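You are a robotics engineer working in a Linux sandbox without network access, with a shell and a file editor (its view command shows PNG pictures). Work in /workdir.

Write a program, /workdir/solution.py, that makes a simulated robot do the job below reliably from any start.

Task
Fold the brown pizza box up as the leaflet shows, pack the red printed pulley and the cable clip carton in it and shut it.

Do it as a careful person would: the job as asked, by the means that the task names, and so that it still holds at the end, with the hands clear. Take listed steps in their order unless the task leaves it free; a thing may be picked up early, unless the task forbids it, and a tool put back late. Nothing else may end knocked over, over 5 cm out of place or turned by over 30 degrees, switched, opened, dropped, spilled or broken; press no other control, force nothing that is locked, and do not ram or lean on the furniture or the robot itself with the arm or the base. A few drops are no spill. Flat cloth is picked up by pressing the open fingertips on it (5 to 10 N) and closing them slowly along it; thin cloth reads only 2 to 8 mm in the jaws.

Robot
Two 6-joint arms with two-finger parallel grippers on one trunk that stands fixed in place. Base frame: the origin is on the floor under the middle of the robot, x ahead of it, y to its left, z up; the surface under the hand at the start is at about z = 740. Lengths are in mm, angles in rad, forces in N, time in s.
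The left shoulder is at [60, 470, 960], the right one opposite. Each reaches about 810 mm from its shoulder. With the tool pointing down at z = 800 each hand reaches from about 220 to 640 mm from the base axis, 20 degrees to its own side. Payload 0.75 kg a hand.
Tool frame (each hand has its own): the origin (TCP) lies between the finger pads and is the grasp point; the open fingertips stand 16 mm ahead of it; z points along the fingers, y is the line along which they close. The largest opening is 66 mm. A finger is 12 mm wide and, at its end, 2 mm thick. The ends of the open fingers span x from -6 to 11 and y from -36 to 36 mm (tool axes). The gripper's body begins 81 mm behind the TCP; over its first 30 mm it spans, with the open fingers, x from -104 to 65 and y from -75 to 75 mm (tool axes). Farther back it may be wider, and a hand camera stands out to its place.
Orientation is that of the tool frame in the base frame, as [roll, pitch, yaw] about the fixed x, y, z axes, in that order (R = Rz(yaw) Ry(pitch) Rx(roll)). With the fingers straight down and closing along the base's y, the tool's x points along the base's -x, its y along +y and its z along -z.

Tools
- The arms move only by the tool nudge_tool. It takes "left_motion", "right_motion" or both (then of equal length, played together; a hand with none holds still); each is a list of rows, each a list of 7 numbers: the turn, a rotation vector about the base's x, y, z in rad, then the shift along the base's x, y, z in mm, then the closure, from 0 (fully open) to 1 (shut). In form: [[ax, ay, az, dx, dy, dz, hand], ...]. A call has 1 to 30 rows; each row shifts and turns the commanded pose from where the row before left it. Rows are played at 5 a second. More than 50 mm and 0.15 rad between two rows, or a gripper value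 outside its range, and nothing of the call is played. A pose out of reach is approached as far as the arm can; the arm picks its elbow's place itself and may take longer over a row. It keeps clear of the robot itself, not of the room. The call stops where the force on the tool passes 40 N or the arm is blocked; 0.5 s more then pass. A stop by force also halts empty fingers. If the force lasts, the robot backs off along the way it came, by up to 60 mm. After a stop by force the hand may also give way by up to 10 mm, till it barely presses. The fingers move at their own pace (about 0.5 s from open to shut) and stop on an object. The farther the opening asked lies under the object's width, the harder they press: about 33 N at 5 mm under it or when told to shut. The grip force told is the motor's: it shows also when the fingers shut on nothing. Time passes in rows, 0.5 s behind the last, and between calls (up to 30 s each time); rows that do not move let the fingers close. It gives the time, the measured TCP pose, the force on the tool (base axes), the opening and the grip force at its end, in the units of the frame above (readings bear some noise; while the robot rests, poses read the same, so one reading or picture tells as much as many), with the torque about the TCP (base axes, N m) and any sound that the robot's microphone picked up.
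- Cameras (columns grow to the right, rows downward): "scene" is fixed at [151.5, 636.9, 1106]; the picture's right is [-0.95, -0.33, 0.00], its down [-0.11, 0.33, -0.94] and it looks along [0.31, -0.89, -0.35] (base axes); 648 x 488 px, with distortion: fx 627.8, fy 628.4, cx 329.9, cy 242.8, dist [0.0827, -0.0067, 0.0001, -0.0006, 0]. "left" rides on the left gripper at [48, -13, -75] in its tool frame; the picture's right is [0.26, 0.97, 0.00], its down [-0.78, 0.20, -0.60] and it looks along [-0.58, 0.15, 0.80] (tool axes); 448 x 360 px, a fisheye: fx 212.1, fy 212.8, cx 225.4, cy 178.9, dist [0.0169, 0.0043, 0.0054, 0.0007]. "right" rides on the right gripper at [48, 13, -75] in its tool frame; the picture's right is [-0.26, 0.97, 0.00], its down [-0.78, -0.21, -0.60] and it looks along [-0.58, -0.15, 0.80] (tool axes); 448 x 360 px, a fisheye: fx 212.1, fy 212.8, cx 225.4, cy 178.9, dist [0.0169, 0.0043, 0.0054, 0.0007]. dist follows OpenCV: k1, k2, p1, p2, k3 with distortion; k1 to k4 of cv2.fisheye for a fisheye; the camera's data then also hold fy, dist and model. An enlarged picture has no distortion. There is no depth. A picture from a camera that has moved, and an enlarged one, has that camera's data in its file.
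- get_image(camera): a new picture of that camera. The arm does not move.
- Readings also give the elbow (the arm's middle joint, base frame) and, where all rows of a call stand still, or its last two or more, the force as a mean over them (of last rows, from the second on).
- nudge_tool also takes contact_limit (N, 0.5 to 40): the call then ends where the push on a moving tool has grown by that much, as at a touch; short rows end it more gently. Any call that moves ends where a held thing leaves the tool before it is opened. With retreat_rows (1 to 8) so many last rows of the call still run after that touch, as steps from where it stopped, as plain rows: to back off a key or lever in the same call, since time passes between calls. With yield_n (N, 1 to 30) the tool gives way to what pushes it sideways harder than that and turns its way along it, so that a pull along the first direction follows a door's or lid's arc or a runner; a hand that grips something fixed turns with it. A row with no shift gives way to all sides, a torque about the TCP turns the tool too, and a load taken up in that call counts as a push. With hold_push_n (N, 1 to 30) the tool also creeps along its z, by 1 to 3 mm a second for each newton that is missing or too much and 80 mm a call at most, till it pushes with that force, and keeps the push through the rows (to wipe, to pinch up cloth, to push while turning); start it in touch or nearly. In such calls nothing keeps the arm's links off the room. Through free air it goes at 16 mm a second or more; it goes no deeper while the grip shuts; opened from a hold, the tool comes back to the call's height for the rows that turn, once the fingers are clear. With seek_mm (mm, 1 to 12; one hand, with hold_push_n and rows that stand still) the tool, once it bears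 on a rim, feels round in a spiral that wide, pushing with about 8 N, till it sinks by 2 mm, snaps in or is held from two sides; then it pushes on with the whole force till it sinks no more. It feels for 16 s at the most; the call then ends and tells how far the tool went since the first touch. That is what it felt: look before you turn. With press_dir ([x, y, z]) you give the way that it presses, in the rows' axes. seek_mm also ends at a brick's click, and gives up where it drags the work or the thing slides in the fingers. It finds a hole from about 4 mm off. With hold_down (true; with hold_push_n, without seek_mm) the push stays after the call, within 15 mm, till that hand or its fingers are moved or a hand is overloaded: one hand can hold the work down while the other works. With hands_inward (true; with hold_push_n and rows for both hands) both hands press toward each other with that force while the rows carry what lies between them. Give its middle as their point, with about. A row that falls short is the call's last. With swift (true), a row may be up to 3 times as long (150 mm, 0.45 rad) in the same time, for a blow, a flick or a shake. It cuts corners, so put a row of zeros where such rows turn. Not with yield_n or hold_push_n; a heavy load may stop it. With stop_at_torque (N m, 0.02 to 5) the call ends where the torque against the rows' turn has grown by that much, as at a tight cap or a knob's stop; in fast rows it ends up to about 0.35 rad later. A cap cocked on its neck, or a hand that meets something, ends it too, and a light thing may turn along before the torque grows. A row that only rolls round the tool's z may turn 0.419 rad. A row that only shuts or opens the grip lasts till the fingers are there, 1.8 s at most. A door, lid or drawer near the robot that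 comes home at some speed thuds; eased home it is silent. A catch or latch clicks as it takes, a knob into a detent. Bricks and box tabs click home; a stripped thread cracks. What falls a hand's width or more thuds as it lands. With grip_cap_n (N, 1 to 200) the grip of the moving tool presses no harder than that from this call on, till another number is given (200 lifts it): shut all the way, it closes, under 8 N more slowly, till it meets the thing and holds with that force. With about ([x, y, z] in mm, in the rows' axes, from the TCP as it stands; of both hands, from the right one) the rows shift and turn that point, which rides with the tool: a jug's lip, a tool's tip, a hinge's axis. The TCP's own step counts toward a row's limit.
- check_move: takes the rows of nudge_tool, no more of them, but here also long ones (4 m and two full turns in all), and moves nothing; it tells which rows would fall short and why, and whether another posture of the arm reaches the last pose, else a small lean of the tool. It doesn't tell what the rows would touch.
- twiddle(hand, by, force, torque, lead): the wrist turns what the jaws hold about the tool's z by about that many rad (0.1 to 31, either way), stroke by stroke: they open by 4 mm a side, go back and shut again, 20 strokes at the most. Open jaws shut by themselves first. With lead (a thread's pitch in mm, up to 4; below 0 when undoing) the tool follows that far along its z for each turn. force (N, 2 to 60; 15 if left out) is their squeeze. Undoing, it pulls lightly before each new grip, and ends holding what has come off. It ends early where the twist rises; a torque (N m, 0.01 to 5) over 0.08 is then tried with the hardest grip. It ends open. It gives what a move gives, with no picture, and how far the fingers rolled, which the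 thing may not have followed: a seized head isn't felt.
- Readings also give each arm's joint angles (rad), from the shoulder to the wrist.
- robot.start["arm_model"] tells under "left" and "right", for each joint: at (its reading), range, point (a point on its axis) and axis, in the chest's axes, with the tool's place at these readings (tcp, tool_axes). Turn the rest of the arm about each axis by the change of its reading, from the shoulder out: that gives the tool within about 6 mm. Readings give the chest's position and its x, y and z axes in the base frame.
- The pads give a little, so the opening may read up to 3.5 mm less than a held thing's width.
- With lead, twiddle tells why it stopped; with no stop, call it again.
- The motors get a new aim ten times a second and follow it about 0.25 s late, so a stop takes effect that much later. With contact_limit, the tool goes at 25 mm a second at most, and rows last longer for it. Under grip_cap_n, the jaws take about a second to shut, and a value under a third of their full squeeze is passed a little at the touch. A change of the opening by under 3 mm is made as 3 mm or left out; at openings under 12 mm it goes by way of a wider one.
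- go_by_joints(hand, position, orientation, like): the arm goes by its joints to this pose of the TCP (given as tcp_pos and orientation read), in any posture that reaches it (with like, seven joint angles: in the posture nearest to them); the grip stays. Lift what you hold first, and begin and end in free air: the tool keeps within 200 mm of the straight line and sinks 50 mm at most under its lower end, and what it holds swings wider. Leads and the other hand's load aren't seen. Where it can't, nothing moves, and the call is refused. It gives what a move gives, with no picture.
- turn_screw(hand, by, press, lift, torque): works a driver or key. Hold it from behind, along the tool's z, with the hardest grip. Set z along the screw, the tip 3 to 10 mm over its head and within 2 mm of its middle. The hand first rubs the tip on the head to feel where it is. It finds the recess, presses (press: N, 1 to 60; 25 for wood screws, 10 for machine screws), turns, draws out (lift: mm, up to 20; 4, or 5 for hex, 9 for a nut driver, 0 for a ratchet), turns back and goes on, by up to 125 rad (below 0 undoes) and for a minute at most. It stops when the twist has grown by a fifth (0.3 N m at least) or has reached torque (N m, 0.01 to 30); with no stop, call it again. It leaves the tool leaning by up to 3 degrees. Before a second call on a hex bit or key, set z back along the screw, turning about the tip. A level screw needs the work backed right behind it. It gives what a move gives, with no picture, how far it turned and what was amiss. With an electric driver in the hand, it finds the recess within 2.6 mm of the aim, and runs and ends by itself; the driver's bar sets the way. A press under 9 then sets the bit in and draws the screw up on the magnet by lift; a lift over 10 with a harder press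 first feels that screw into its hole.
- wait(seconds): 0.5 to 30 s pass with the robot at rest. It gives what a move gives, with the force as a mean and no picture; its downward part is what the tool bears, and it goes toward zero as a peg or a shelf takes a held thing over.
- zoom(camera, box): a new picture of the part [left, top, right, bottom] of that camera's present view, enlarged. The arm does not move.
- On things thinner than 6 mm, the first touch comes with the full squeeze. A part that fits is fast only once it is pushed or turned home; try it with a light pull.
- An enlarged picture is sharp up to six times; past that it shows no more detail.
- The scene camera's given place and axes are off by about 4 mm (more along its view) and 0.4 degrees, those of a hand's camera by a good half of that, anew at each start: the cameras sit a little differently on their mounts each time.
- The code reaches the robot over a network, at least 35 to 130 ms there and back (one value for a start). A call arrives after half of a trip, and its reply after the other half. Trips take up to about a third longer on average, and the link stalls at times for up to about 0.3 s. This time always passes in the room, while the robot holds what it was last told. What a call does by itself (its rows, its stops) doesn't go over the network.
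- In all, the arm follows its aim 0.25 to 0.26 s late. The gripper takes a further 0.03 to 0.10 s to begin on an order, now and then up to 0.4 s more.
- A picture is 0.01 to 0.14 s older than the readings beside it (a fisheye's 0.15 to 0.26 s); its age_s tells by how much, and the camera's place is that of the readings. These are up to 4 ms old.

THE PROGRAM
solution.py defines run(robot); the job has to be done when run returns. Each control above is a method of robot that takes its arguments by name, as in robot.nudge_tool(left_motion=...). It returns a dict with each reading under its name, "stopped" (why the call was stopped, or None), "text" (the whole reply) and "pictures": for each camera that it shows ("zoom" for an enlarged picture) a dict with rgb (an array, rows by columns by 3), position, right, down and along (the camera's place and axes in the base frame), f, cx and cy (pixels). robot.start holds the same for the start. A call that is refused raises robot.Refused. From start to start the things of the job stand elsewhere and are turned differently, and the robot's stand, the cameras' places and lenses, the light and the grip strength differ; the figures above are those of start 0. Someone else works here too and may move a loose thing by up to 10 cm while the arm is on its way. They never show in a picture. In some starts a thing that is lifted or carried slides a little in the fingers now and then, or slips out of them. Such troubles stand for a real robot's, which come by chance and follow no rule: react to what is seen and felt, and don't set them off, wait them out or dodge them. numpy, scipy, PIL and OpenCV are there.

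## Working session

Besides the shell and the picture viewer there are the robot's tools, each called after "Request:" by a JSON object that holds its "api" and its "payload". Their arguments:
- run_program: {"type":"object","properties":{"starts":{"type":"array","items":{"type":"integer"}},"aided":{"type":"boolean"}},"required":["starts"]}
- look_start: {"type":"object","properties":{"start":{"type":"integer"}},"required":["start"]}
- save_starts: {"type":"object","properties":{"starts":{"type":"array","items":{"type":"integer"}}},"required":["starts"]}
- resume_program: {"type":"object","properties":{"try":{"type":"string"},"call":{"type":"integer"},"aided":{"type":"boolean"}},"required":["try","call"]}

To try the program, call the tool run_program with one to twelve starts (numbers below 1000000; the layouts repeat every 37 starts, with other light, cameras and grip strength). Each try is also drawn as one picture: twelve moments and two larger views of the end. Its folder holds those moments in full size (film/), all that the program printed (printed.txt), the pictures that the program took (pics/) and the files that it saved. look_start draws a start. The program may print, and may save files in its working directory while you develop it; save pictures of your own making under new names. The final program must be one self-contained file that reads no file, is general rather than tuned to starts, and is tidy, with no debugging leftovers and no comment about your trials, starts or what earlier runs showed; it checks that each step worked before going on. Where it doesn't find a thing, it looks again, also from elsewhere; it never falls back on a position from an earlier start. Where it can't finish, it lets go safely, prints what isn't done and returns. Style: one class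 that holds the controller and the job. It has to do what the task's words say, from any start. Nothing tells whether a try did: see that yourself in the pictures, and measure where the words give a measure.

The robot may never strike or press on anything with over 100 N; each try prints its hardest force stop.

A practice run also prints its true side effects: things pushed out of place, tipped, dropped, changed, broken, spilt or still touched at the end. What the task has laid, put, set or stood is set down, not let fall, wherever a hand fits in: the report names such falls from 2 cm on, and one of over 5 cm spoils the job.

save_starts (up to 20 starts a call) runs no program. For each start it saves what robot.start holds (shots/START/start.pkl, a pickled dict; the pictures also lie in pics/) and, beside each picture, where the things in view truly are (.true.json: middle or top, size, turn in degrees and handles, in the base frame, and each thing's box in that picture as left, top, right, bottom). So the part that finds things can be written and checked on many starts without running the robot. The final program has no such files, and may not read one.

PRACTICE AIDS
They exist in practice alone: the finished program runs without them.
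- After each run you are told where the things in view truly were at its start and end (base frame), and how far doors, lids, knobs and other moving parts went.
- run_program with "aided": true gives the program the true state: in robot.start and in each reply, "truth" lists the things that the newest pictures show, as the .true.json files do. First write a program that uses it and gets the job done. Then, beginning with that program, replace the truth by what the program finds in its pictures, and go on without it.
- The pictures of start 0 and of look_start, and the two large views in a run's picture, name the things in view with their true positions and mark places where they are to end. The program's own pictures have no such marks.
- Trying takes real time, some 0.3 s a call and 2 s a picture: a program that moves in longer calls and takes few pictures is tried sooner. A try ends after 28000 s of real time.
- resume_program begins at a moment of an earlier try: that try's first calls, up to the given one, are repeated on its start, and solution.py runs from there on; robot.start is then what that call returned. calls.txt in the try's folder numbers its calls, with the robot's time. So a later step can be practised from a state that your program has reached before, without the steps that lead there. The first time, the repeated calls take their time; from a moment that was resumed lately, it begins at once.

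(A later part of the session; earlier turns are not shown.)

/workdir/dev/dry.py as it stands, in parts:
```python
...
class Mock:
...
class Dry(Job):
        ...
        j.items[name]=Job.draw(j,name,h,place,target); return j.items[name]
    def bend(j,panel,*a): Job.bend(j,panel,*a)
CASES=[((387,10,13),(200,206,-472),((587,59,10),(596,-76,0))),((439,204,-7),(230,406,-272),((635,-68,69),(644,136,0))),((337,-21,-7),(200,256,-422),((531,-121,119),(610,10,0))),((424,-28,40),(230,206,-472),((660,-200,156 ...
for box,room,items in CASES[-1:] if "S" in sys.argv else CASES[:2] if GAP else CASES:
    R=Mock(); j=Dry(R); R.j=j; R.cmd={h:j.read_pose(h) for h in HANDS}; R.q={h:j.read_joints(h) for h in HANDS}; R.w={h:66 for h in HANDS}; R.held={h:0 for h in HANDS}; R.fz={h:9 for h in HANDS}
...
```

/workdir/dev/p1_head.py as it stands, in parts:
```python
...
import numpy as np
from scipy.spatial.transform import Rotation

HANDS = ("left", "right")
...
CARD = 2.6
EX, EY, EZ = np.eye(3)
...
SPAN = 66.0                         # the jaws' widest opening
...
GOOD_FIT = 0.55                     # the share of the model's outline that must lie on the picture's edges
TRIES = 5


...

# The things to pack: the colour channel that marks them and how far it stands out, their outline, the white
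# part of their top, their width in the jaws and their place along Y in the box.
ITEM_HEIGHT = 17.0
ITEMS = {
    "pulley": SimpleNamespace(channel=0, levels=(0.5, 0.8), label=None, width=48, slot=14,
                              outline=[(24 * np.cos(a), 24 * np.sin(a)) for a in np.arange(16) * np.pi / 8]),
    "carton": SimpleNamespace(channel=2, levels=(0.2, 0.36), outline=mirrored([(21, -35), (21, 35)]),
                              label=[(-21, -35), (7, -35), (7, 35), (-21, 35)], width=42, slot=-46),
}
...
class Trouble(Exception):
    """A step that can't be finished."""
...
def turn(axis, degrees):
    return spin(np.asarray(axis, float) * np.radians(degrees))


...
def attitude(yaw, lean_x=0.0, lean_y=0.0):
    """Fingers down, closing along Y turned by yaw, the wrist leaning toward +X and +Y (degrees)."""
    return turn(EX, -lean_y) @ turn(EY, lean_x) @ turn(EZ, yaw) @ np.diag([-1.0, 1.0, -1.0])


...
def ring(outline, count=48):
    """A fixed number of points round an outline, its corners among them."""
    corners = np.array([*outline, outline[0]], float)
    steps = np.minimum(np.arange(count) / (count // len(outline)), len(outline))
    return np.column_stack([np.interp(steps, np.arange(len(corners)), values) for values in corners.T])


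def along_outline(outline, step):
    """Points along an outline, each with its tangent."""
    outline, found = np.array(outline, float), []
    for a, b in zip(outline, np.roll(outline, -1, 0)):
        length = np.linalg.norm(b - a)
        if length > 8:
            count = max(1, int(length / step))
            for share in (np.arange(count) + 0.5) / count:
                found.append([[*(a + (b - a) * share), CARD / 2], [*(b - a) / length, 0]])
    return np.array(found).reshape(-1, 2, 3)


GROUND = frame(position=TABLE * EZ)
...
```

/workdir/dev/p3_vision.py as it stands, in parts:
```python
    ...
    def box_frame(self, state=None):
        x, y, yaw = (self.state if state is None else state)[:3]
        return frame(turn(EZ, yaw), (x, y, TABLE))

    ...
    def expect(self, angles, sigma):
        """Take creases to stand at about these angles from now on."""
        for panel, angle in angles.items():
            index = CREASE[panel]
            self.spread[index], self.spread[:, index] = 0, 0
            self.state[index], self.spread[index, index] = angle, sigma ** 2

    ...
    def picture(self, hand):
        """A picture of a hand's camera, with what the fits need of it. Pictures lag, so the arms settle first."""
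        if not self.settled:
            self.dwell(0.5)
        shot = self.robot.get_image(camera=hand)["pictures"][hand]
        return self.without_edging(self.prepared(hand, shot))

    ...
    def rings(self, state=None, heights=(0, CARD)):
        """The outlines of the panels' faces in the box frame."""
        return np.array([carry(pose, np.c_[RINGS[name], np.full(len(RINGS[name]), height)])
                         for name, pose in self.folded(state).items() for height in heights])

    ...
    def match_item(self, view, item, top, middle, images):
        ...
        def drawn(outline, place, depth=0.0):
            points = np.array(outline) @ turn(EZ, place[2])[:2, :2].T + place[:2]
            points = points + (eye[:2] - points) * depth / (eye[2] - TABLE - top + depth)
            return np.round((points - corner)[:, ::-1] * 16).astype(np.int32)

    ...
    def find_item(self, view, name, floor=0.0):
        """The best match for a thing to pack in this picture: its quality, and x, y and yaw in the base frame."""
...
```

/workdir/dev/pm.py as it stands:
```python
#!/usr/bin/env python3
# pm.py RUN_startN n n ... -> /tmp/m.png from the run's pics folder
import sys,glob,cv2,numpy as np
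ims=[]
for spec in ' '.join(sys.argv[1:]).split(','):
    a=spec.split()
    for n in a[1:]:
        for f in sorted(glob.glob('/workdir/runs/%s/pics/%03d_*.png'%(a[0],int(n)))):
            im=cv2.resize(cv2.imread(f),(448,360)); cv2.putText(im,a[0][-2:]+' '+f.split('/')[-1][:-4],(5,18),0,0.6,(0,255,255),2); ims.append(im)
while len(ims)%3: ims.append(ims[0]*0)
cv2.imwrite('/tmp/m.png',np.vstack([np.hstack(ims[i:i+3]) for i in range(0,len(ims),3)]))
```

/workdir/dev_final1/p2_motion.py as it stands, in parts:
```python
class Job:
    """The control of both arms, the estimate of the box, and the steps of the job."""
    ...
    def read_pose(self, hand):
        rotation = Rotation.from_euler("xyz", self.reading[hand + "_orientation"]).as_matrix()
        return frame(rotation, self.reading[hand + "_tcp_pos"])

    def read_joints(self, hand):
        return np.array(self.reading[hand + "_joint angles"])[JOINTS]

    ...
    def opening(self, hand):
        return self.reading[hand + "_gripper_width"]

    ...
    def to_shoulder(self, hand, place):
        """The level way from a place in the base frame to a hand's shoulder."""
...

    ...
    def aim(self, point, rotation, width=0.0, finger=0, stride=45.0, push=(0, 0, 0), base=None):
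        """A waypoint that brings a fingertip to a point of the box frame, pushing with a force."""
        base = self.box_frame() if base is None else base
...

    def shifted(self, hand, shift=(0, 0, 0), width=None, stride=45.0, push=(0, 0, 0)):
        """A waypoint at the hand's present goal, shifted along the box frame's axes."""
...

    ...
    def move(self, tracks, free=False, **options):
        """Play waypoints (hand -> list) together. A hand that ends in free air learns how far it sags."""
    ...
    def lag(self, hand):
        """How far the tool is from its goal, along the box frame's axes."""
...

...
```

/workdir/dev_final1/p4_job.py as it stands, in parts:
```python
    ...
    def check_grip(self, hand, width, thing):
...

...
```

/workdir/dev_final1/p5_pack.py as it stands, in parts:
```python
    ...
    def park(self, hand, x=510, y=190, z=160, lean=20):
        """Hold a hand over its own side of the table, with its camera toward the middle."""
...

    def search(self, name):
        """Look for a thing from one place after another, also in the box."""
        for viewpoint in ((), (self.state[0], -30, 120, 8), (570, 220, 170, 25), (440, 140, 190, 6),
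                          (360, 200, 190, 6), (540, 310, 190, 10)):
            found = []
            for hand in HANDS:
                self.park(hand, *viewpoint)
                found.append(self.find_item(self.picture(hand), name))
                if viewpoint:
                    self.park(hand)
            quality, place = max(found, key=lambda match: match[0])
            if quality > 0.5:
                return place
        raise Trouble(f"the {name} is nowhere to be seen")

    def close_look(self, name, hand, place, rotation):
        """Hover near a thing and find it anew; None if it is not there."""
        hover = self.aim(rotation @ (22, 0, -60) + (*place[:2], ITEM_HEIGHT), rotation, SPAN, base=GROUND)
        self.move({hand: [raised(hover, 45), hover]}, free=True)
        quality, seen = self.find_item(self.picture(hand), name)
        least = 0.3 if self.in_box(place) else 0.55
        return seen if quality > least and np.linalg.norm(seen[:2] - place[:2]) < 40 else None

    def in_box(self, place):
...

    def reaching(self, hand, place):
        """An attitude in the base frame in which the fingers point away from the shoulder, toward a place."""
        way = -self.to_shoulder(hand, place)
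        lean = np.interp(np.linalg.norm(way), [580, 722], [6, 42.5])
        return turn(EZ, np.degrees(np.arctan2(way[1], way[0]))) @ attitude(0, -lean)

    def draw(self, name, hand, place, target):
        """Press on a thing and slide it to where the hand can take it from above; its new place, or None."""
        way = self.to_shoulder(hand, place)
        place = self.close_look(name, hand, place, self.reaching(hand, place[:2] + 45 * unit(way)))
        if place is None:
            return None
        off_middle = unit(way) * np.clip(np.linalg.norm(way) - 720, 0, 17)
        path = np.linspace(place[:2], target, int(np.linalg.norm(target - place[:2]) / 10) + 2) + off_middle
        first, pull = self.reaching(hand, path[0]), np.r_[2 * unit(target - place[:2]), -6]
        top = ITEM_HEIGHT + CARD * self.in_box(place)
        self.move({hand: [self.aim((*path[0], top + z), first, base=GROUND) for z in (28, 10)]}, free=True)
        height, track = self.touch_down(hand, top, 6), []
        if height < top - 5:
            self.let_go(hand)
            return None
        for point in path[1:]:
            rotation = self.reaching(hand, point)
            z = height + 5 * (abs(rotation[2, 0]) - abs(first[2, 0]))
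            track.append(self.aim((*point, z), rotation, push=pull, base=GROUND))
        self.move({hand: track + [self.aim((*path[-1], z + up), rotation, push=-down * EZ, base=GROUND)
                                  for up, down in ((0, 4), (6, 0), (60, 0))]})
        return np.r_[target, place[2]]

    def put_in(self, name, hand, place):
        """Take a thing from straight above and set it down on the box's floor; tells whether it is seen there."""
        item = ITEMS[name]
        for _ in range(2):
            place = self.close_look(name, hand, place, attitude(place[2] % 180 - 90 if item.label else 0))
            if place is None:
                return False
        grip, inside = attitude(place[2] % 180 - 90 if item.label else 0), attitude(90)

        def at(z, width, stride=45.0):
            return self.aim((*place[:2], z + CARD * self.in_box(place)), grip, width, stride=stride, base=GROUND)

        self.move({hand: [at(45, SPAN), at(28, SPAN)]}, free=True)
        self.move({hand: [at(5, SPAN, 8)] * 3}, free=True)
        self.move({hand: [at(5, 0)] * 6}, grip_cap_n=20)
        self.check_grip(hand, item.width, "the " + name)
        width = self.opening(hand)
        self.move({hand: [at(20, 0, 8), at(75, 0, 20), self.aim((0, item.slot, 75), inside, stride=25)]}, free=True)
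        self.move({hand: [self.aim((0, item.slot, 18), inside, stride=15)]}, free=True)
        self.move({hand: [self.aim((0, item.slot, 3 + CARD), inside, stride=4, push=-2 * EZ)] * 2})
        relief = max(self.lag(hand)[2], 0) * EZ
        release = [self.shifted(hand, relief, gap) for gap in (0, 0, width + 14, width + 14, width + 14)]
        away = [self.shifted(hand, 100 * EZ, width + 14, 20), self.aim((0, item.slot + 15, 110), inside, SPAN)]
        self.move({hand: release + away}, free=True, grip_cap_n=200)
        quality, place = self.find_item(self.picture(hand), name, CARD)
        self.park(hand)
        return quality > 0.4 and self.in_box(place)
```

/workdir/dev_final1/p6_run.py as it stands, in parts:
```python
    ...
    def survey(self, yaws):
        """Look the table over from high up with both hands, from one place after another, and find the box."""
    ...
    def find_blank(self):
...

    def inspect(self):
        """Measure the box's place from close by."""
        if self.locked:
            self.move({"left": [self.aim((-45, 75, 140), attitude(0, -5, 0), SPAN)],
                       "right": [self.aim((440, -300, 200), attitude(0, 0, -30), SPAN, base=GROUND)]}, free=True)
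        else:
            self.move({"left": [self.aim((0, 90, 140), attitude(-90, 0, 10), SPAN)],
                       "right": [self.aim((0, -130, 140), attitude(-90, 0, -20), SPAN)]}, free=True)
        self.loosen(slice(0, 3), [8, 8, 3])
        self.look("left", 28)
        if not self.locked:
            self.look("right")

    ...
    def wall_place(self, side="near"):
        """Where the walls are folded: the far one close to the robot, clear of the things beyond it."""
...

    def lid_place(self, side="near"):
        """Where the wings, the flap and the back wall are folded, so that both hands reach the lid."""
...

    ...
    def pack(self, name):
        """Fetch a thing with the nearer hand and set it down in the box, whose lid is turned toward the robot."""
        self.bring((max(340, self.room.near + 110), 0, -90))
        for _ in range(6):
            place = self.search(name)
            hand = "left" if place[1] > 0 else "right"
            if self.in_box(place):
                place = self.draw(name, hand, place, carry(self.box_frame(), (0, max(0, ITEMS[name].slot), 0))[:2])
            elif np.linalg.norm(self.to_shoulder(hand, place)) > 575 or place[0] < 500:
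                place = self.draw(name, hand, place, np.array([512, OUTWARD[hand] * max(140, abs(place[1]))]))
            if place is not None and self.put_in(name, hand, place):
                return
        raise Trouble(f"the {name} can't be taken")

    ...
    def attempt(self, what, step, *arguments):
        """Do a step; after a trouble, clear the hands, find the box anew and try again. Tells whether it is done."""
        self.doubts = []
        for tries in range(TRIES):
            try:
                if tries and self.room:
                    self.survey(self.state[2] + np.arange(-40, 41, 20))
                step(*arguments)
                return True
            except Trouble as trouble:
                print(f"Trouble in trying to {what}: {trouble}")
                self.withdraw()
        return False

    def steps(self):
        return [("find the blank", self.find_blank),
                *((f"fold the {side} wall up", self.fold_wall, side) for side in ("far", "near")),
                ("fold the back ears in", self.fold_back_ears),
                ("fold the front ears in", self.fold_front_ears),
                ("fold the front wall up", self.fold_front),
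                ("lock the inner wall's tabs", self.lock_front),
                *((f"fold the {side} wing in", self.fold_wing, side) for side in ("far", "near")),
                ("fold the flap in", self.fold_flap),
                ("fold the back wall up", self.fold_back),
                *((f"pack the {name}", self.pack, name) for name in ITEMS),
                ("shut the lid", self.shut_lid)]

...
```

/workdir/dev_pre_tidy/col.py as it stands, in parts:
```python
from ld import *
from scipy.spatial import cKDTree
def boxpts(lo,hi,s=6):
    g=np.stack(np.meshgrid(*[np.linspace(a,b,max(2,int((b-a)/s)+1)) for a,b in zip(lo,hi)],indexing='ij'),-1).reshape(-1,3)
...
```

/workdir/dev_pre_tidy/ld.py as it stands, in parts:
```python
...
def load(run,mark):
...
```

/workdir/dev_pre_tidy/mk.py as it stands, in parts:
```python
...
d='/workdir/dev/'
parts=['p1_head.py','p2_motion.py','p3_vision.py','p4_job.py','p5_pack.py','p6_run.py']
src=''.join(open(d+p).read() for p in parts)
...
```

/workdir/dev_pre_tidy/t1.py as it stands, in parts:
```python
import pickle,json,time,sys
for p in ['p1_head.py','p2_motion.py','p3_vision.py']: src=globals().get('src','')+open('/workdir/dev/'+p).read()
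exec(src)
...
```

View /tmp/m.png

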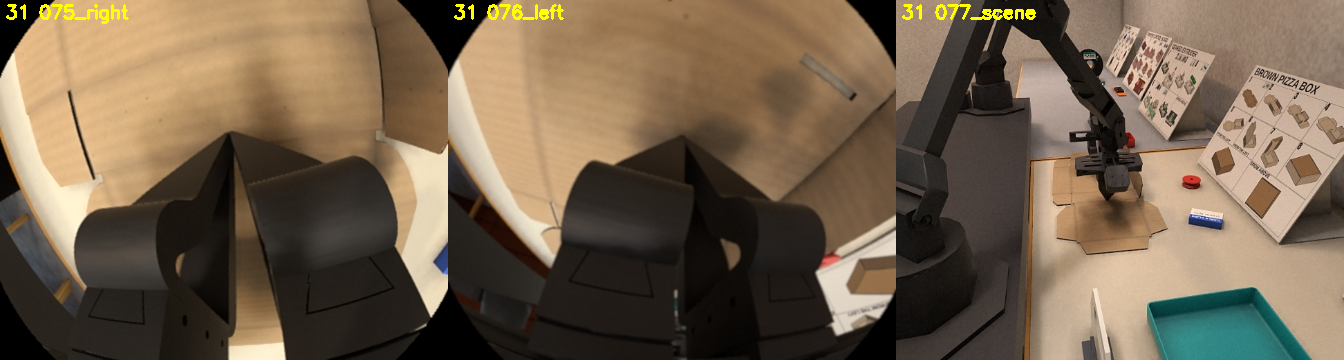

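```bash
cd /workdir; python3 - <<'E'
import glob
L=[l.split() for l in open('/workdir/runs/077_start26/calls.txt')]
pics=sorted(p.split('/')[-1][:-4] for p in glob.glob('/workdir/runs/077_start26/pics/*.png'))[3:]
out=[];t0=0;k=0
for l in L:
    t=float(l[1]); c=l[3][0]
    if c=='g': s='<%s>'%pics[k]; k+=1
    else: s=('%.1f'%(t-t0) if c=='n' else 'w')
    t0=t
    if int(l[0])>345: out.append(s)
print(' '.join(out))
E
```

```text
w 2.9 1.2 w <395_left> <396_right> 2.1 w <399_left> 1.4 2.0 4.5 1.6 1.0 w <407_left> 0.9 w <410_left> 1.4 2.0 1.2 1.6 1.1 w <417_left> 1.5 w <420_left> 3.3 w <423_right> 3.5 w <426_right> 1.5 w <429_right> 1.2 1.7 2.0 1.0 1.4 1.3 1.4 1.3 1.3 1.6 3.2 w <443_left> <444_right> 1.9 w <447_left> 1.4 w <450_right> 3.5 w <453_right> 1.5 w <456_right> 1.1 1.7 1.8 4.2 1.5 1.6 3.5 w <466_right> 3.3 0.8 w <470_left> 1.0 w <473_right> 2.7 w <476_left> 1.3 1.0 1.5 3.0 1.6 w <483_left> 1.5 w <486_left> 1.1 1.6 2.3 3.7 1.4 1.7 3.0 w <496_left> 3.4 3.3 w <500_left> 1.3 2.0 3.8 1.7 1.0 w <507_left> 1.6 w <510_left> 1.7 1.0 1.5 1.8 1.8 1.3 2.0 w <520_left> 1.8 1.2 1.6 1.5 1.0 1.0 0.9 0.8 1.3 0.9 0.8 0.8 1.6 1.2 1.2 1.0 1.5 w 2.2 w <541_left> <542_right>
```

```bash
cd /workdir; python3 dev/pm.py 077_start26 423 426 429 450 453 456
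```

```text
(no output)
```

View /tmp/m.png

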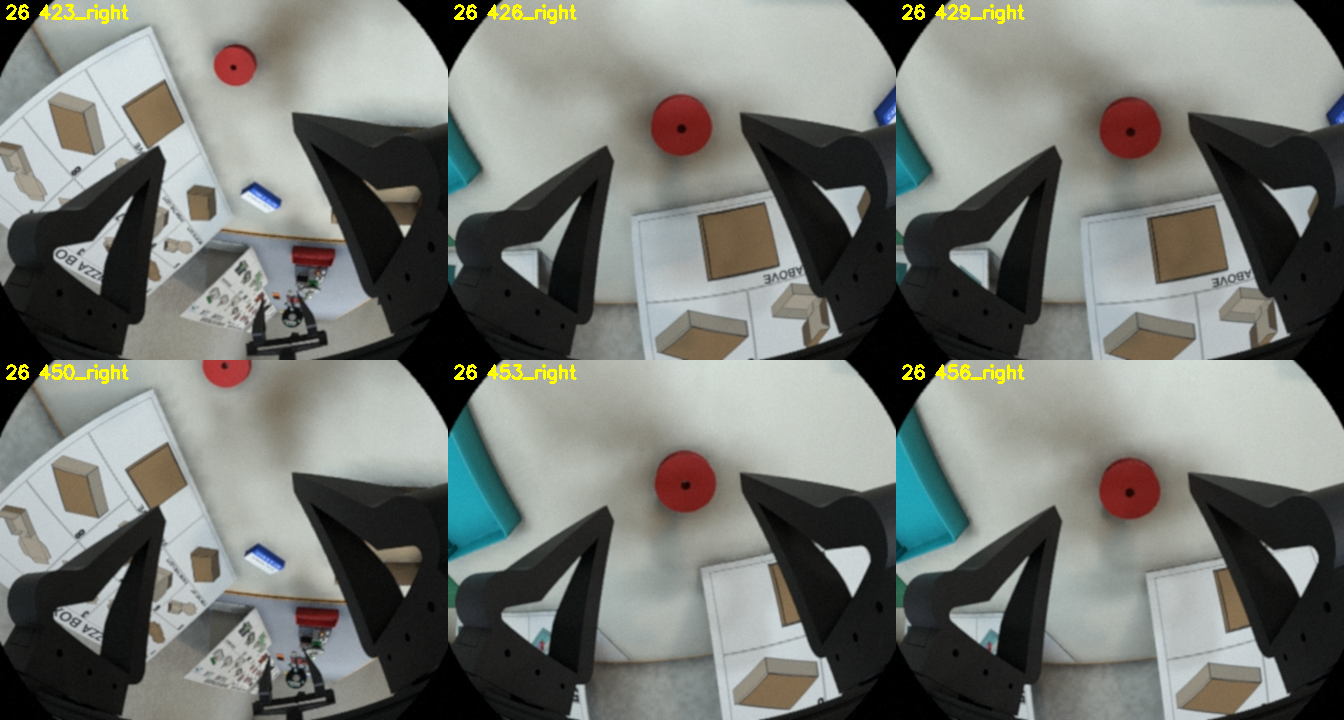

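```bash
cd /workdir/dev; python3 - <<'E'
def sub(f,old,new):
    s=open(f).read(); assert s.count(old)==1,(f,old,s.count(old)); open(f,'w').write(s.replace(old,new))
sub('p1_head.py','from scipy.spatial.transform import Rotation','from scipy.spatial import cKDTree\nfrom scipy.spatial.transform import Rotation')
sub('p1_head.py','''TRIES = 5
''','''UPRIGHT_REACH = 575.0               # how far from its shoulder a hand gets to the table with the fingers down
TRIES = 5
''')
sub('p1_head.py','''# The things to pack: the colour channel that marks them and how far it stands out, their outline, the white
# part of their top, their width in the jaws and their place along Y in the box.''','''# The things to pack: the colour channel that marks them and how far it stands out, their outline, the white
# part of their top, their width in the jaws, the radius that holds them and their place along Y in the box.''')
sub('p1_head.py','label=None, width=48, slot=14,','label=None, width=48, radius=24, slot=14,')
sub('p1_head.py','width=42, slot=-46)','width=42, radius=41, slot=-46)')
sub('p1_head.py','''def along_outline(''','''def laid(outline, place):
    """An outline moved to x, y and yaw."""
    return np.array(outline) @ turn(EZ, place[2])[:2, :2].T + place[:2]


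def gaps(points, obstacles):
    """How far each point is from the nearest of the obstacle points."""
    return cKDTree(obstacles).query(points)[0]


def along_outline(''')
sub('p3_vision.py',"points = np.array(outline) @ turn(EZ, place[2])[:2, :2].T + place[:2]","points = laid(outline, place)")

s=open('p5_pack.py').read()
a,b=s.index('    def search('),s.index('    def close_look(')
s=s[:a]+'''    def search(self, *names):
        """Look from one place after another, also in the box, till these things are found; the places of all seen."""
        places = {}
        for viewpoint in ((), (self.state[0], -30, 120, 8), (570, 220, 170, 25), (440, 140, 190, 6),
                          (360, 200, 190, 6), (540, 310, 190, 10)):
            views = []
            for hand in HANDS:
                self.park(hand, *viewpoint)
                views.append(self.picture(hand))
                if viewpoint:
                    self.park(hand)
            for name in ITEMS:
                quality, place = max((self.find_item(view, name) for view in views), key=lambda match: match[0])
                if quality > 0.5:
                    places.setdefault(name, place)
            if places.keys() >= set(names):
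                return places
        raise Trouble(f"the {' or the '.join(names)} is nowhere to be seen")

    def footprint(self, place):
        """Points of the outlines of the box's panels as seen from above, with the box at x, y and yaw."""
        return laid(self.rings(heights=(0,)).reshape(-1, 3)[:, :2], place)

    def obstacles(self, name, places):
        """Points of the outlines of the box and of the things other than the named one."""
        others = [laid(ring(ITEMS[other].outline), place) for other, place in places.items() if other != name]
        return np.concatenate([self.footprint(self.state), *others])

    def free_spot(self, name, hand, places, reach, shunned=()):
        """A spot for a thing, within this reach, with room around it, and easy to slide to; also the way there."""
        spots = np.array(list(product(range(450, 601, 10), np.arange(-330, self.room.left - 45, 10))))
        spots = spots[np.linalg.norm(self.to_shoulder(hand, spots), axis=1) < reach]
        ways, obstacles = np.linspace(places[name][:2], spots, 24), self.obstacles(name, places)
        scraping = np.clip(ITEMS[name].radius + 8 - gaps(ways, obstacles), 0, None).mean(0)
        crowding = np.clip(60 - gaps(spots, np.concatenate([obstacles, *shunned])), 0, None)
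        best = np.argmin(np.linalg.norm(spots - ways[0], axis=1) + 30 * scraping + 20 * crowding)
        return spots[best], ways[:, best]

'''+s[b:]
a=s.index('    def put_in(')
s=s[:a]+'''    def lift_to(self, name, hand, place, target):
        """Take a thing from straight above and set it down at x, y and yaw; where it is then seen, or None."""
        item = ITEMS[name]
        for _ in range(2):
            place = self.close_look(name, hand, place, attitude(place[2] % 180 - 90 if item.label else 0))
            if place is None:
                return None
        grip, floor = attitude(place[2] % 180 - 90 if item.label else 0), CARD * self.in_box(target)

        def at(z, width, stride=45.0):
            return self.aim((*place[:2], z + CARD * self.in_box(place)), grip, width, stride=stride, base=GROUND)

        def over(z, width=0.0, x=0.0, **options):
            return self.aim((x, 0, z), attitude(0), width, base=self.box_frame(target), **options)

        self.move({hand: [at(45, SPAN), at(28, SPAN)]}, free=True)
        self.move({hand: [at(5, SPAN, 8)] * 3}, free=True)
        self.move({hand: [at(5, 0)] * 6}, grip_cap_n=20)
        self.check_grip(hand, item.width, "the " + name)
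        width = self.opening(hand)
        self.move({hand: [at(20, 0, 8), at(75, 0, 20), over(75, stride=25)]}, free=True)
        self.move({hand: [over(18, stride=15)]}, free=True)
        self.move({hand: [over(3 + floor, stride=4, push=-2 * EZ)] * 2})
        relief = max(self.lag(hand)[2], 0) * EZ
        release = [self.shifted(hand, relief, gap) for gap in (0, 0, width + 14, width + 14, width + 14)]
        away = [self.shifted(hand, 100 * EZ, width + 14, 20), over(110, SPAN, 15)]
        self.move({hand: release + away}, free=True, grip_cap_n=200)
        quality, place = self.find_item(self.picture(hand), name, floor)
        self.park(hand)
        return place if quality > 0.4 else None
'''
open('p5_pack.py','w').write(s)

sub('p6_run.py','''    def inspect(self):''','''    def find_again(self):
        self.survey(self.state[2] + np.arange(-40, 41, 20))

    def make_room(self):
        """Move the things to pack off the stretch of table that the blank is going to sweep, the farthest first."""
        stops = np.array([self.state[:3], self.wall_place("far"), self.lid_place("far")])
        swept = np.concatenate([self.footprint(place) for place in np.linspace(stops[:-1], stops[1:]).reshape(-1, 3)])
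        for slack in (0, 0, 3, 6, 9, 12):
            places, shunned = self.search(*ITEMS), [swept]
            in_the_way = [name for name in ITEMS if gaps(places[name][:2], swept) < ITEMS[name].radius - slack]
            if not in_the_way:
                return self.find_again()
            for name in sorted(in_the_way, key=lambda name: places[name][0]):
                hand = "left" if places[name][1] > 0 else "right"
                ahead = {other: place for other, place in places.items() if other == name or other not in in_the_way}
                spot, way = self.free_spot(name, hand, ahead, 690, shunned)
                shunned.append(way)
            if gaps(way, self.obstacles(name, places)).min() > 12:
                self.draw(name, hand, places[name], spot)
            else:
                spot, _ = self.free_spot(name, hand, places, UPRIGHT_REACH - 13, shunned[:-1])
                self.lift_to(name, hand, places[name], (*spot, 0))
        raise Trouble("the things to pack stay in the blank's way")

    def inspect(self):''')
sub('p6_run.py','''                    self.survey(self.state[2] + np.arange(-40, 41, 20))
                step''','''                    self.find_again()
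                step''')
s=open('p6_run.py').read()
a,b=s.index('        for _ in range(6):\n            place = self.search(name)'),s.index('        raise Trouble(f"the {name} can\'t be taken")')
s=s[:a]+'''        slot = np.r_[laid((0, ITEMS[name].slot), self.state), self.state[2] + 90]
        for _ in range(6):
            places = self.search(name)
            place, hand = places[name], "left" if places[name][1] > 0 else "right"
            if self.in_box(place):
                place = self.draw(name, hand, place, laid((0, max(0, ITEMS[name].slot)), self.state))
            elif (np.linalg.norm(self.to_shoulder(hand, place)) > UPRIGHT_REACH or place[0] < 440
                  or gaps(place[:2], self.obstacles(name, places)) < 50):
                place = self.draw(name, hand, place, self.free_spot(name, hand, places, UPRIGHT_REACH - 13)[0])
            if place is not None:
                place = self.lift_to(name, hand, place, slot)
            if place is not None and self.in_box(place):
                return
'''+s[b:]
s=s.replace('''        return [("find the blank", self.find_blank),
''','''        return [("find the blank", self.find_blank),
                ("make room for the blank", self.make_room),
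''')
open('p6_run.py','w').write(s)
E
cat col.py | head -12; cat > plan.py <<'E'
# draws the make_room and pack plans for given layouts with ideal moves -> /tmp/m.png
from col import *
import sys
class R:
    start=pickle.load(open('/workdir/shots/2/start.pkl','rb'))
class P(Job):
    def search(j,*n): return {k:v.copy() for k,v in j.items.items()}
    def find_again(j): pass
    def bring(j,place): j.state[:3]=place
    def draw(j,name,hand,place,target):
        j.log.append(('slide',name,place[:2].copy(),np.array(target,float))); j.items[name]=np.r_[target,place[2]]; return j.items[name]
    def lift_to(j,name,hand,place,target):
        j.log.append(('lift',name,place[:2].copy(),np.array(target[:2],float))); j.items[name]=np.array(target,float)+(0,0,90); return j.items[name]
L=[((408,-165,-37),(200,206,-472),(526,84,0),(448,89,170)),((359,-18,-22),(200,206,-472),(576,35,0),(514,-199,69)),((326,-32,-17),(200,206,-472),(535,63,0),(532,-70,67)),
((454,-110,-38),(230,256,-422),(565,172,0),(669,-176,34)),((387,104,-8),(230,306,-372),(593,-46,0),(551,-187,119)),((454,0,0),(200,256,-422),(270,60,0),(640,100,20)),
((380,0,0),(200,206,-472),(610,60,0),(550,140,20)),((400,-190,-20),(200,206,-472),(330,100,0),(420,110,60)),((323,-103,-32),(200,206,-472),(548,37,0),(538,-215,10))]
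ims=[]
for box,room,pu,ca in L:
    j=P(R); j.state[:3]=box; j.room=SimpleNamespace(near=room[0],left=room[1],right=room[2]); j.items=dict(pulley=np.array(pu,float),carton=np.array(ca,float)); j.log=[]
    im=np.full((330,450,3),255,np.uint8); px=lambda p:np.round(np.c_[(400-np.atleast_2d(p)[:,1])/2,(780-np.atleast_2d(p)[:,0])/2]).astype(np.int32)
    def dots(p,c):
        for q in px(p): cv2.circle(im,tuple(map(int,q)),0,c)
    dots(j.footprint(j.wall_place('far')),(200,200,200)); dots(j.footprint(j.state),(30,90,160)); cv2.polylines(im,[px([(200,room[1]),(720,room[1])])],False,(0,140,255))
    def items(c):
        for n,p in j.items.items(): cv2.polylines(im,[px(laid(ITEMS[n].outline,p))],True,c)
    items((0,0,0))
    try: j.make_room()
    except Trouble as t: print('TROUBLE',t)
    items((0,160,0)); n=len(j.log)
    j.expect({'front':90,'rim':85,'inner':95,'near wall':90,'far wall':90,'near front ear':90,'far front ear':90,'near back ear':90,'far back ear':90,'back':45,'lid':15,'near wing':95,'far wing':95,'flap':55},1)
    for name in ITEMS: j.pack(name)
    dots(j.footprint(j.state),(255,150,150))
    for k,(how,name,a,b) in enumerate(j.log):
        if how=='slide' or k<n: cv2.arrowedLine(im,tuple(map(int,px(a)[0])),tuple(map(int,px(b)[0])),(0,160,0) if k<n and how=='slide' else (255,0,255) if k<n else (0,0,255))
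    print(box,[(h,nm[0],b.round().tolist()) for h,nm,a,b in j.log[:n]],'|',[(nm[0],b.round().tolist()) for h,nm,a,b in j.log[n:] if h=='slide'])
    cv2.rectangle(im,(0,0),(449,329),(0,0,0)); ims.append(im)
cv2.imwrite('/tmp/m.png',np.vstack([np.hstack(ims[i:i+3]) for i in range(0,9,3)]))
E
time python3 plan.py
```

```text
from ld import *
from scipy.spatial import cKDTree
def boxpts(lo,hi,s=6):
    g=np.stack(np.meshgrid(*[np.linspace(a,b,max(2,int((b-a)/s)+1)) for a,b in zip(lo,hi)],indexing='ij'),-1).reshape(-1,3)
    return g[((g==lo)|(g==hi)).any(1)]
def hand_parts(hand,w):
    f=[]
    for s in(-1,1):
        for b in np.arange(0,94,2.):
            x0=-1-.385*min(b,68); x1=9+.21*min(b,52)+(.6*(min(b,66)-52) if b>52 else 0); y0=w/2+.083*min(b,50); y1=w/2+1.2+.46*min(b,50)
            for x in np.linspace(x0,x1,5): f+=[(x,s*y0,16-b),(x,s*y1,16-b)]
            for x in (x0,x1): f+=[(x,s*(y0+y1)/2,16-b)]
(408, -165, -37) [('slide', 'p', [600.0, 80.0]), ('slide', 'c', [570.0, 160.0])] | [('p', [480.0, 110.0]), ('c', [520.0, 160.0])]
(359, -18, -22) [] | [('p', [490.0, 110.0])]
(326, -32, -17) [] | [('p', [490.0, 110.0]), ('c', [490.0, -110.0])]
(454, -110, -38) [] | [('p', [540.0, 180.0]), ('c', [560.0, -220.0])]
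(387, 104, -8) [] | [('p', [490.0, -110.0])]
(454, 0, 0) [('lift', 'p', [550.0, 210.0])] | [('c', [540.0, 180.0])]
(380, 0, 0) [] | [('p', [480.0, 100.0]), ('c', [520.0, 150.0])]
(400, -190, -20) [('slide', 'c', [580.0, 100.0]), ('slide', 'p', [580.0, 20.0])] | [('p', [480.0, 110.0]), ('c', [520.0, 150.0])]
(323, -103, -32) [] | [('p', [490.0, 110.0])]
real	0m2.106s
user	0m1.917s
sys	0m0.173s
```

View /tmp/m.png

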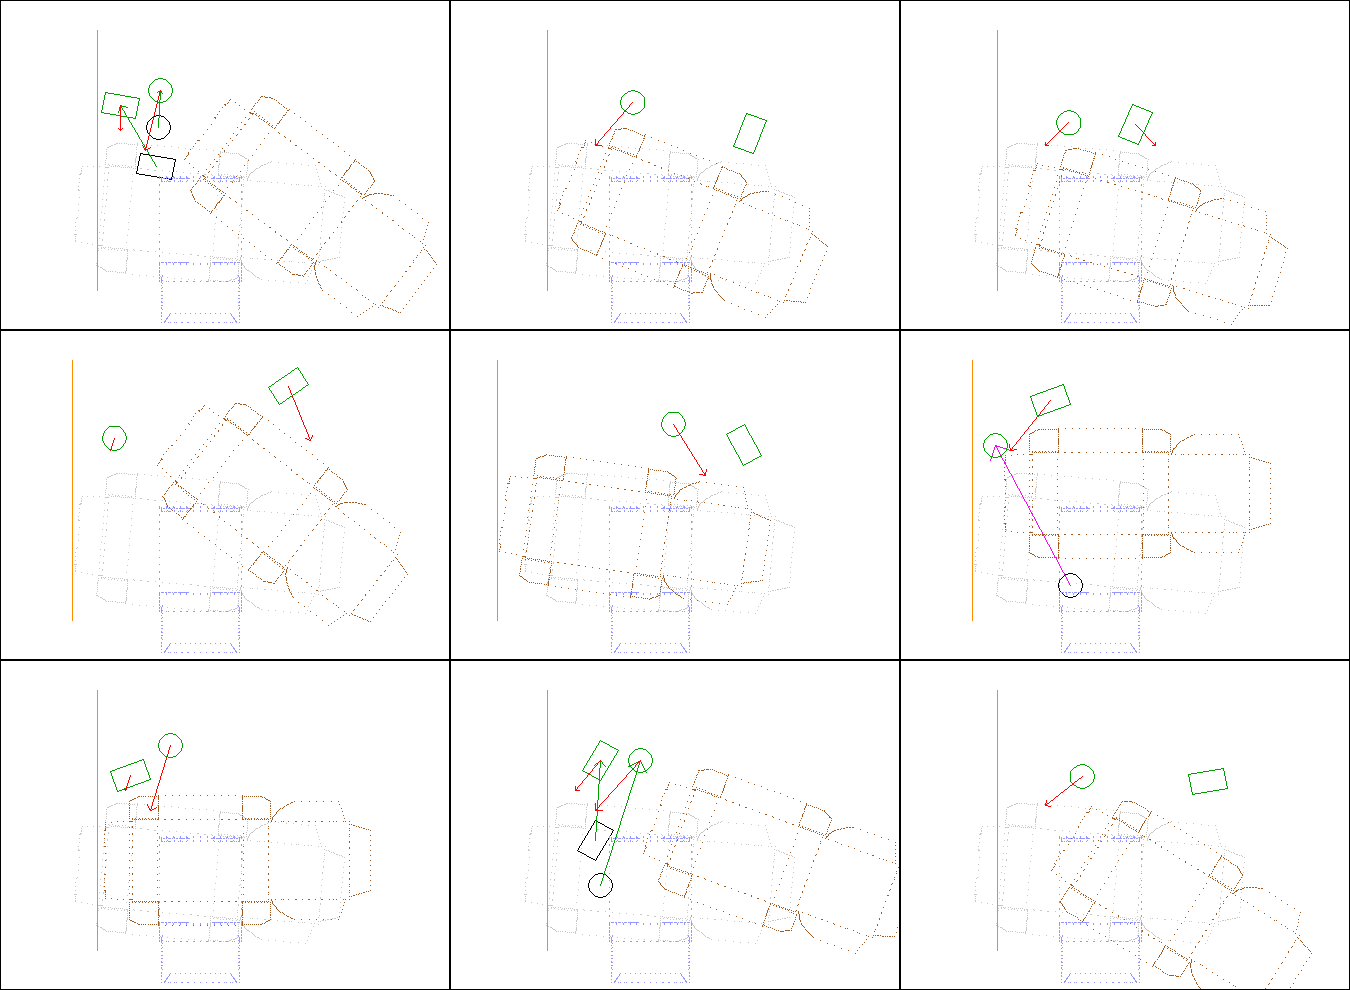

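```bash
cd /workdir/dev; python3 - <<'E'
def sub(f,old,new):
    s=open(f).read(); assert s.count(old)==1,(f,old,s.count(old)); open(f,'w').write(s.replace(old,new))
sub('p1_head.py','''def laid(''','''def nearer_hand(place):
    return "left" if place[1] > 0 else "right"


def laid(''')
s=open('p5_pack.py').read()
a,b=s.index('    def free_spot('),s.index('    def close_look(')
s=s[:a]+'''    def free_way(self, name, places, reach, shunned=()):
        """A short, clear way for a thing to a spot within this reach that has room and is far from shunned points."""
        spots = np.array(list(product(range(450, 601, 10), np.arange(-330, self.room.left - 50, 10))))
        spots = spots[np.linalg.norm(self.to_shoulder(nearer_hand(places[name]), spots), axis=1) < reach]
        ways, obstacles = np.linspace(places[name][:2], spots, 24), self.obstacles(name, places)
        scraping = np.clip(ITEMS[name].radius + 8 - gaps(ways, obstacles), 0, None).mean(0)
        crowding = np.clip(90 - gaps(spots, np.concatenate([obstacles, *shunned])), 0, None)
        return ways[:, np.argmin(np.linalg.norm(spots - ways[0], axis=1) + 30 * scraping + crowding ** 2 / 5)]

    def move_aside(self, name, places, shunned):
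        """Slide a thing away from the shunned points, or lift it away if something lies across its way."""
        place, way = places[name], self.free_way(name, places, 690, shunned)
        if gaps(way, self.obstacles(name, places)).min() > 12:
            self.draw(name, nearer_hand(place), place, way[-1])
        else:
            spot = self.free_way(name, places, UPRIGHT_REACH - 13, shunned)[-1]
            self.lift_to(name, nearer_hand(place), place, (*spot, 0))

'''+s[b:]
s=s.replace('"""Press on a thing and slide it to where the hand can take it from above; its new place, or None."""','"""Press on a thing and slide it to x and y; its new place, or None if it was not there."""')
open('p5_pack.py','w').write(s)
s=open('p6_run.py').read()
a,b=s.index('        for slack in (0, 0, 3, 6, 9, 12):'),s.index('        raise Trouble("the things to pack stay')
s=s[:a]+'''        for slack in (0, 0, 3, 6, 9, 12):
            places = self.search(*ITEMS)
            in_the_way = [name for name in ITEMS if gaps(places[name][:2], swept) < ITEMS[name].radius - slack]
            if not in_the_way:
                return self.find_again()
            *later, first = sorted(in_the_way, key=lambda name: places[name][0])
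            later_ways = [self.free_way(name, {name: places[name]}, 690, [swept]) for name in later]
            self.move_aside(first, places, [swept, *later_ways])
'''+s[b:]
s=s.replace('places[name], "left" if places[name][1] > 0 else "right"','places[name], nearer_hand(places[name])')
s=s.replace('self.free_spot(name, hand, places, UPRIGHT_REACH - 13)[0])','self.free_way(name, places, UPRIGHT_REACH - 13)[-1])')
open('p6_run.py','w').write(s)
E
python3 plan.py; awk 'length>120 {print FILENAME": "FNR": "length}' p[1-6]_*.py
python3 - <<'E'
s=open('/workdir/dev/dry.py').read()
s=s.replace("((300,40,50),(395,-50,0)))]","((300,40,50),(395,-50,0)))]\nCASES=[((408,-165,-37),(200,206,-472),((448,89,170),(526,84,0))),((454,0,0),(200,256,-422),((640,100,20),(270,60,0))),((454,100,0),(200,256,-422),((270,-160,20),(640,60,0))),((400,-190,-20),(200,206,-472),((420,110,60),(330,100,0)))]+CASES")
s=s.replace("    def bend(j,panel,*a)","    def lift_to(j,name,h,place,target):\n        r=Job.lift_to(j,name,h,place,target); j.items[name]=np.array(target,float); return r\n    def make_room(j):\n        if abs(j.items['pulley'][0]-395)>1: Job.make_room(j)\n    def bend(j,panel,*a)")
open('/workdir/dev/dry.py','w').write(s)
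E
python3 dry.py 2>&1 | cut -c1-170
```

```text
(408, -165, -37) [('slide', 'p', [600.0, 70.0]), ('slide', 'c', [570.0, 150.0])] | [('p', [480.0, 110.0]), ('c', [520.0, 150.0])]
(359, -18, -22) [] | [('p', [500.0, 130.0])]
(326, -32, -17) [] | [('p', [500.0, 130.0]), ('c', [500.0, -130.0])]
(454, -110, -38) [] | [('p', [540.0, 180.0]), ('c', [560.0, -220.0])]
(387, 104, -8) [] | [('p', [490.0, -110.0])]
(454, 0, 0) [('lift', 'p', [550.0, 200.0]), ('slide', 'p', [600.0, 200.0])] | [('p', [550.0, 200.0]), ('c', [540.0, 180.0])]
(380, 0, 0) [] | [('p', [480.0, 100.0]), ('c', [520.0, 150.0])]
(400, -190, -20) [('slide', 'c', [600.0, 70.0]), ('slide', 'p', [550.0, 150.0])] | [('p', [510.0, 150.0]), ('c', [520.0, 150.0])]
(323, -103, -32) [] | [('p', [500.0, 130.0])]
(408, -165, -37) calls 354 time 559 3a6595e9
    fold_wall/bring/drag left limit 0.01 [ 0.88  0.38  2.25  0.3   0.11 -0.98]
(454, 0, 0) calls 361 time 567 746f1e3b
(454, 100, 0) calls 338 time 542 029d1fab
(400, -190, -20) calls 354 time 560 95f76f49
    fold_wall/bring/drag left limit 0.04 [ 0.86  0.38  2.24  0.52  0.14 -1.21]
(387, 10, 13) calls 334 time 532 df8e9f2f
(439, 204, -7) calls 334 time 533 fcbb8e97
    make_room/find_again/survey right reach -595 
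(337, -21, -7) calls 334 time 529 9db613d3
Trouble in trying to make room for the blank: the right hand can't reach [ 623. -211.  886.]
Trouble in trying to make room for the blank: the right hand can't reach [ 623. -211.  886.]
Trouble in trying to make room for the blank: the right hand can't reach [ 623. -211.  886.]
Trouble in trying to make room for the blank: the right hand can't reach [ 623. -211.  886.]
Trouble in trying to make room for the blank: the right hand can't reach [ 623. -211.  886.]
FAILED make room for the blank
(424, -28, 40) calls 60 time 68 94af47bd
(387, 10, 13) calls 334 time 535 358c0fd8
(387, 10, 13) calls 327 time 519 25a82bb3
```

View /tmp/m.png

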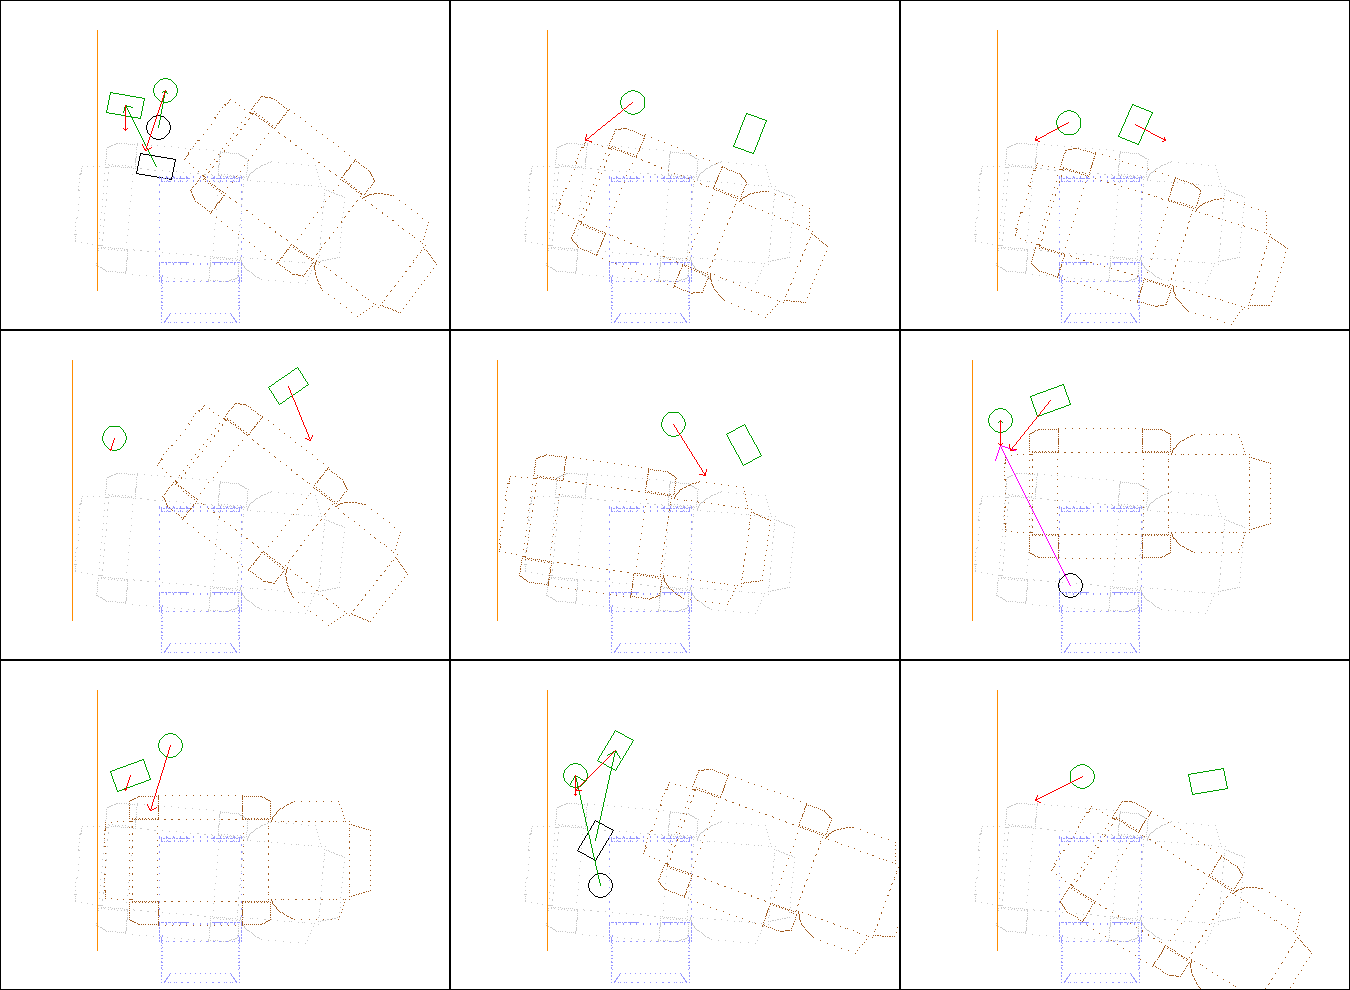

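```bash
cd /workdir/dev; python3 - <<'E'
def sub(f,old,new):
    s=open(f).read(); assert s.count(old)==1,(f,old,s.count(old)); open(f,'w').write(s.replace(old,new))
sub('p5_pack.py','''        if gaps(way, self.obstacles(name, places)).min() > 12:''','''        if self.too_far(place) or gaps(way, self.obstacles(name, places)).min() > 12:''')
sub('p5_pack.py','''    def reaching(self''','''    def too_far(self, place):
        """Whether neither hand can take a thing at this place from straight above."""
        return np.linalg.norm(self.to_shoulder(nearer_hand(place), place)) > UPRIGHT_REACH

    def reaching(self''')
sub('p6_run.py','''            elif (np.linalg.norm(self.to_shoulder(hand, place)) > UPRIGHT_REACH or place[0] < 440
                  or gaps(place[:2], self.obstacles(name, places)) < 50):''','''            elif self.too_far(place) or place[0] < 440 or gaps(place[:2], self.obstacles(name, places)) < 50:''')
sub('p6_run.py','''        for slack in (0, 0, 3, 6, 9, 12):
            places = self.search(*ITEMS)
            in_the_way = [name for name in ITEMS if gaps(places[name][:2], swept) < ITEMS[name].radius - slack]
''','''        for scale in (1, 1, 0.9, 0.8, 0.6, 0.4):
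            places = self.search(*ITEMS)
            in_the_way = [name for name, item in ITEMS.items()
                          if gaps(laid(scale * ring(item.outline), places[name]), swept).min() < 5]
''')
E
python3 plan.py; cat > sweep.py <<'E'
src=open('dry.py').read().split('CASES=[')[0]
exec(src)
rng=np.random.default_rng(1); bad=0; N=int(sys.argv[1])
for k in range(N):
    box=(rng.uniform(310,465),rng.uniform(-230,220),rng.uniform(-42,42))
    sx=rng.choice([0,30]); sy=rng.choice([0,50,100,200])
    R=Mock(); j=Dry(R); R.j=j; R.cmd={h:j.read_pose(h) for h in HANDS}; R.q={h:j.read_joints(h) for h in HANDS}; R.w={h:66 for h in HANDS}; R.held={h:0 for h in HANDS}; R.fz={h:9 for h in HANDS}
    j.state[:3]=box; j.given=SimpleNamespace(near=200+sx,left=206+sy,right=-472+sy)
    f=j.footprint(box)
    if f[:,0].min()<j.given.near-60 or f[:,1].max()>j.given.left+60 or f[:,1].min()<j.given.right-50: continue
    j.items=dict(carton=np.array([760,-200,0.]),pulley=np.array([760,200,0.]))
    try:
        j.find_blank(); j.make_room(); j.bring(j.wall_place('far'))
        ok='ok'
    except Trouble as t: ok=str(t); bad+=1
    if ok!='ok' or R.notes: print(np.round(box),ok,[(k[0].split('/')[-1],k[1],round(float(v[0]),2)) for k,v in R.notes.items()])
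    else: print('.',end='')
print(bad)
E
time python3 sweep.py 400 | cut -c1-200
```

```text
(408, -165, -37) [('slide', 'p', [600.0, 70.0]), ('slide', 'c', [570.0, 150.0])] | [('p', [480.0, 110.0]), ('c', [520.0, 150.0])]
(359, -18, -22) [] | [('p', [500.0, 130.0])]
(326, -32, -17) [] | [('p', [500.0, 130.0]), ('c', [500.0, -130.0])]
(454, -110, -38) [] | [('p', [540.0, 180.0]), ('c', [560.0, -220.0])]
(387, 104, -8) [] | [('p', [490.0, -110.0])]
(454, 0, 0) [('lift', 'p', [550.0, 200.0]), ('slide', 'p', [600.0, 200.0])] | [('p', [550.0, 200.0]), ('c', [540.0, 180.0])]
(380, 0, 0) [] | [('p', [480.0, 100.0]), ('c', [520.0, 150.0])]
(400, -190, -20) [('slide', 'c', [600.0, 70.0]), ('slide', 'p', [550.0, 150.0])] | [('p', [510.0, 150.0]), ('c', [520.0, 150.0])]
(323, -103, -32) [] | [('p', [500.0, 130.0])]
......................[380. 201.  38.] ok [('note', 'right reach', -593.0)]
..............[329. 205.  16.] ok [('note', 'right reach', -595.0)]
......[ 445. -141.  -33.] ok [('note', 'left reach', -594.0), ('note', 'left limit', 0.02)]
.........[460. 217. -38.] the right hand can't reach [320.  -7. 761.] [('note', 'right reach', -604.0), ('note', 'right reach', -598.0)]
...[408. 211.  19.] ok [('note', 'right reach', -601.0), ('note', 'right reach', -593.0)]
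.[ 345. -157.  -13.] ok [('note', 'left reach', -606.0)]
...........[452. 207.  18.] the right hand can't reach [296. -35. 768.] [('note', 'right reach', -598.0)]
.......................................................[ 395. -146.  -34.] ok [('note', 'left reach', -598.0)]
.[ 391. -157.   20.] ok [('note', 'left reach', -606.0)]
...........[ 446. -158.  -40.] the left hand can't reach [401. -19. 951.] [('note', 'left reach', -607.0)]
.....[ 421. -192.  -37.] the left hand can't reach [360.  64. 769.] []
.......4
real	0m43.967s
user	0m43.769s
sys	0m0.227s
```

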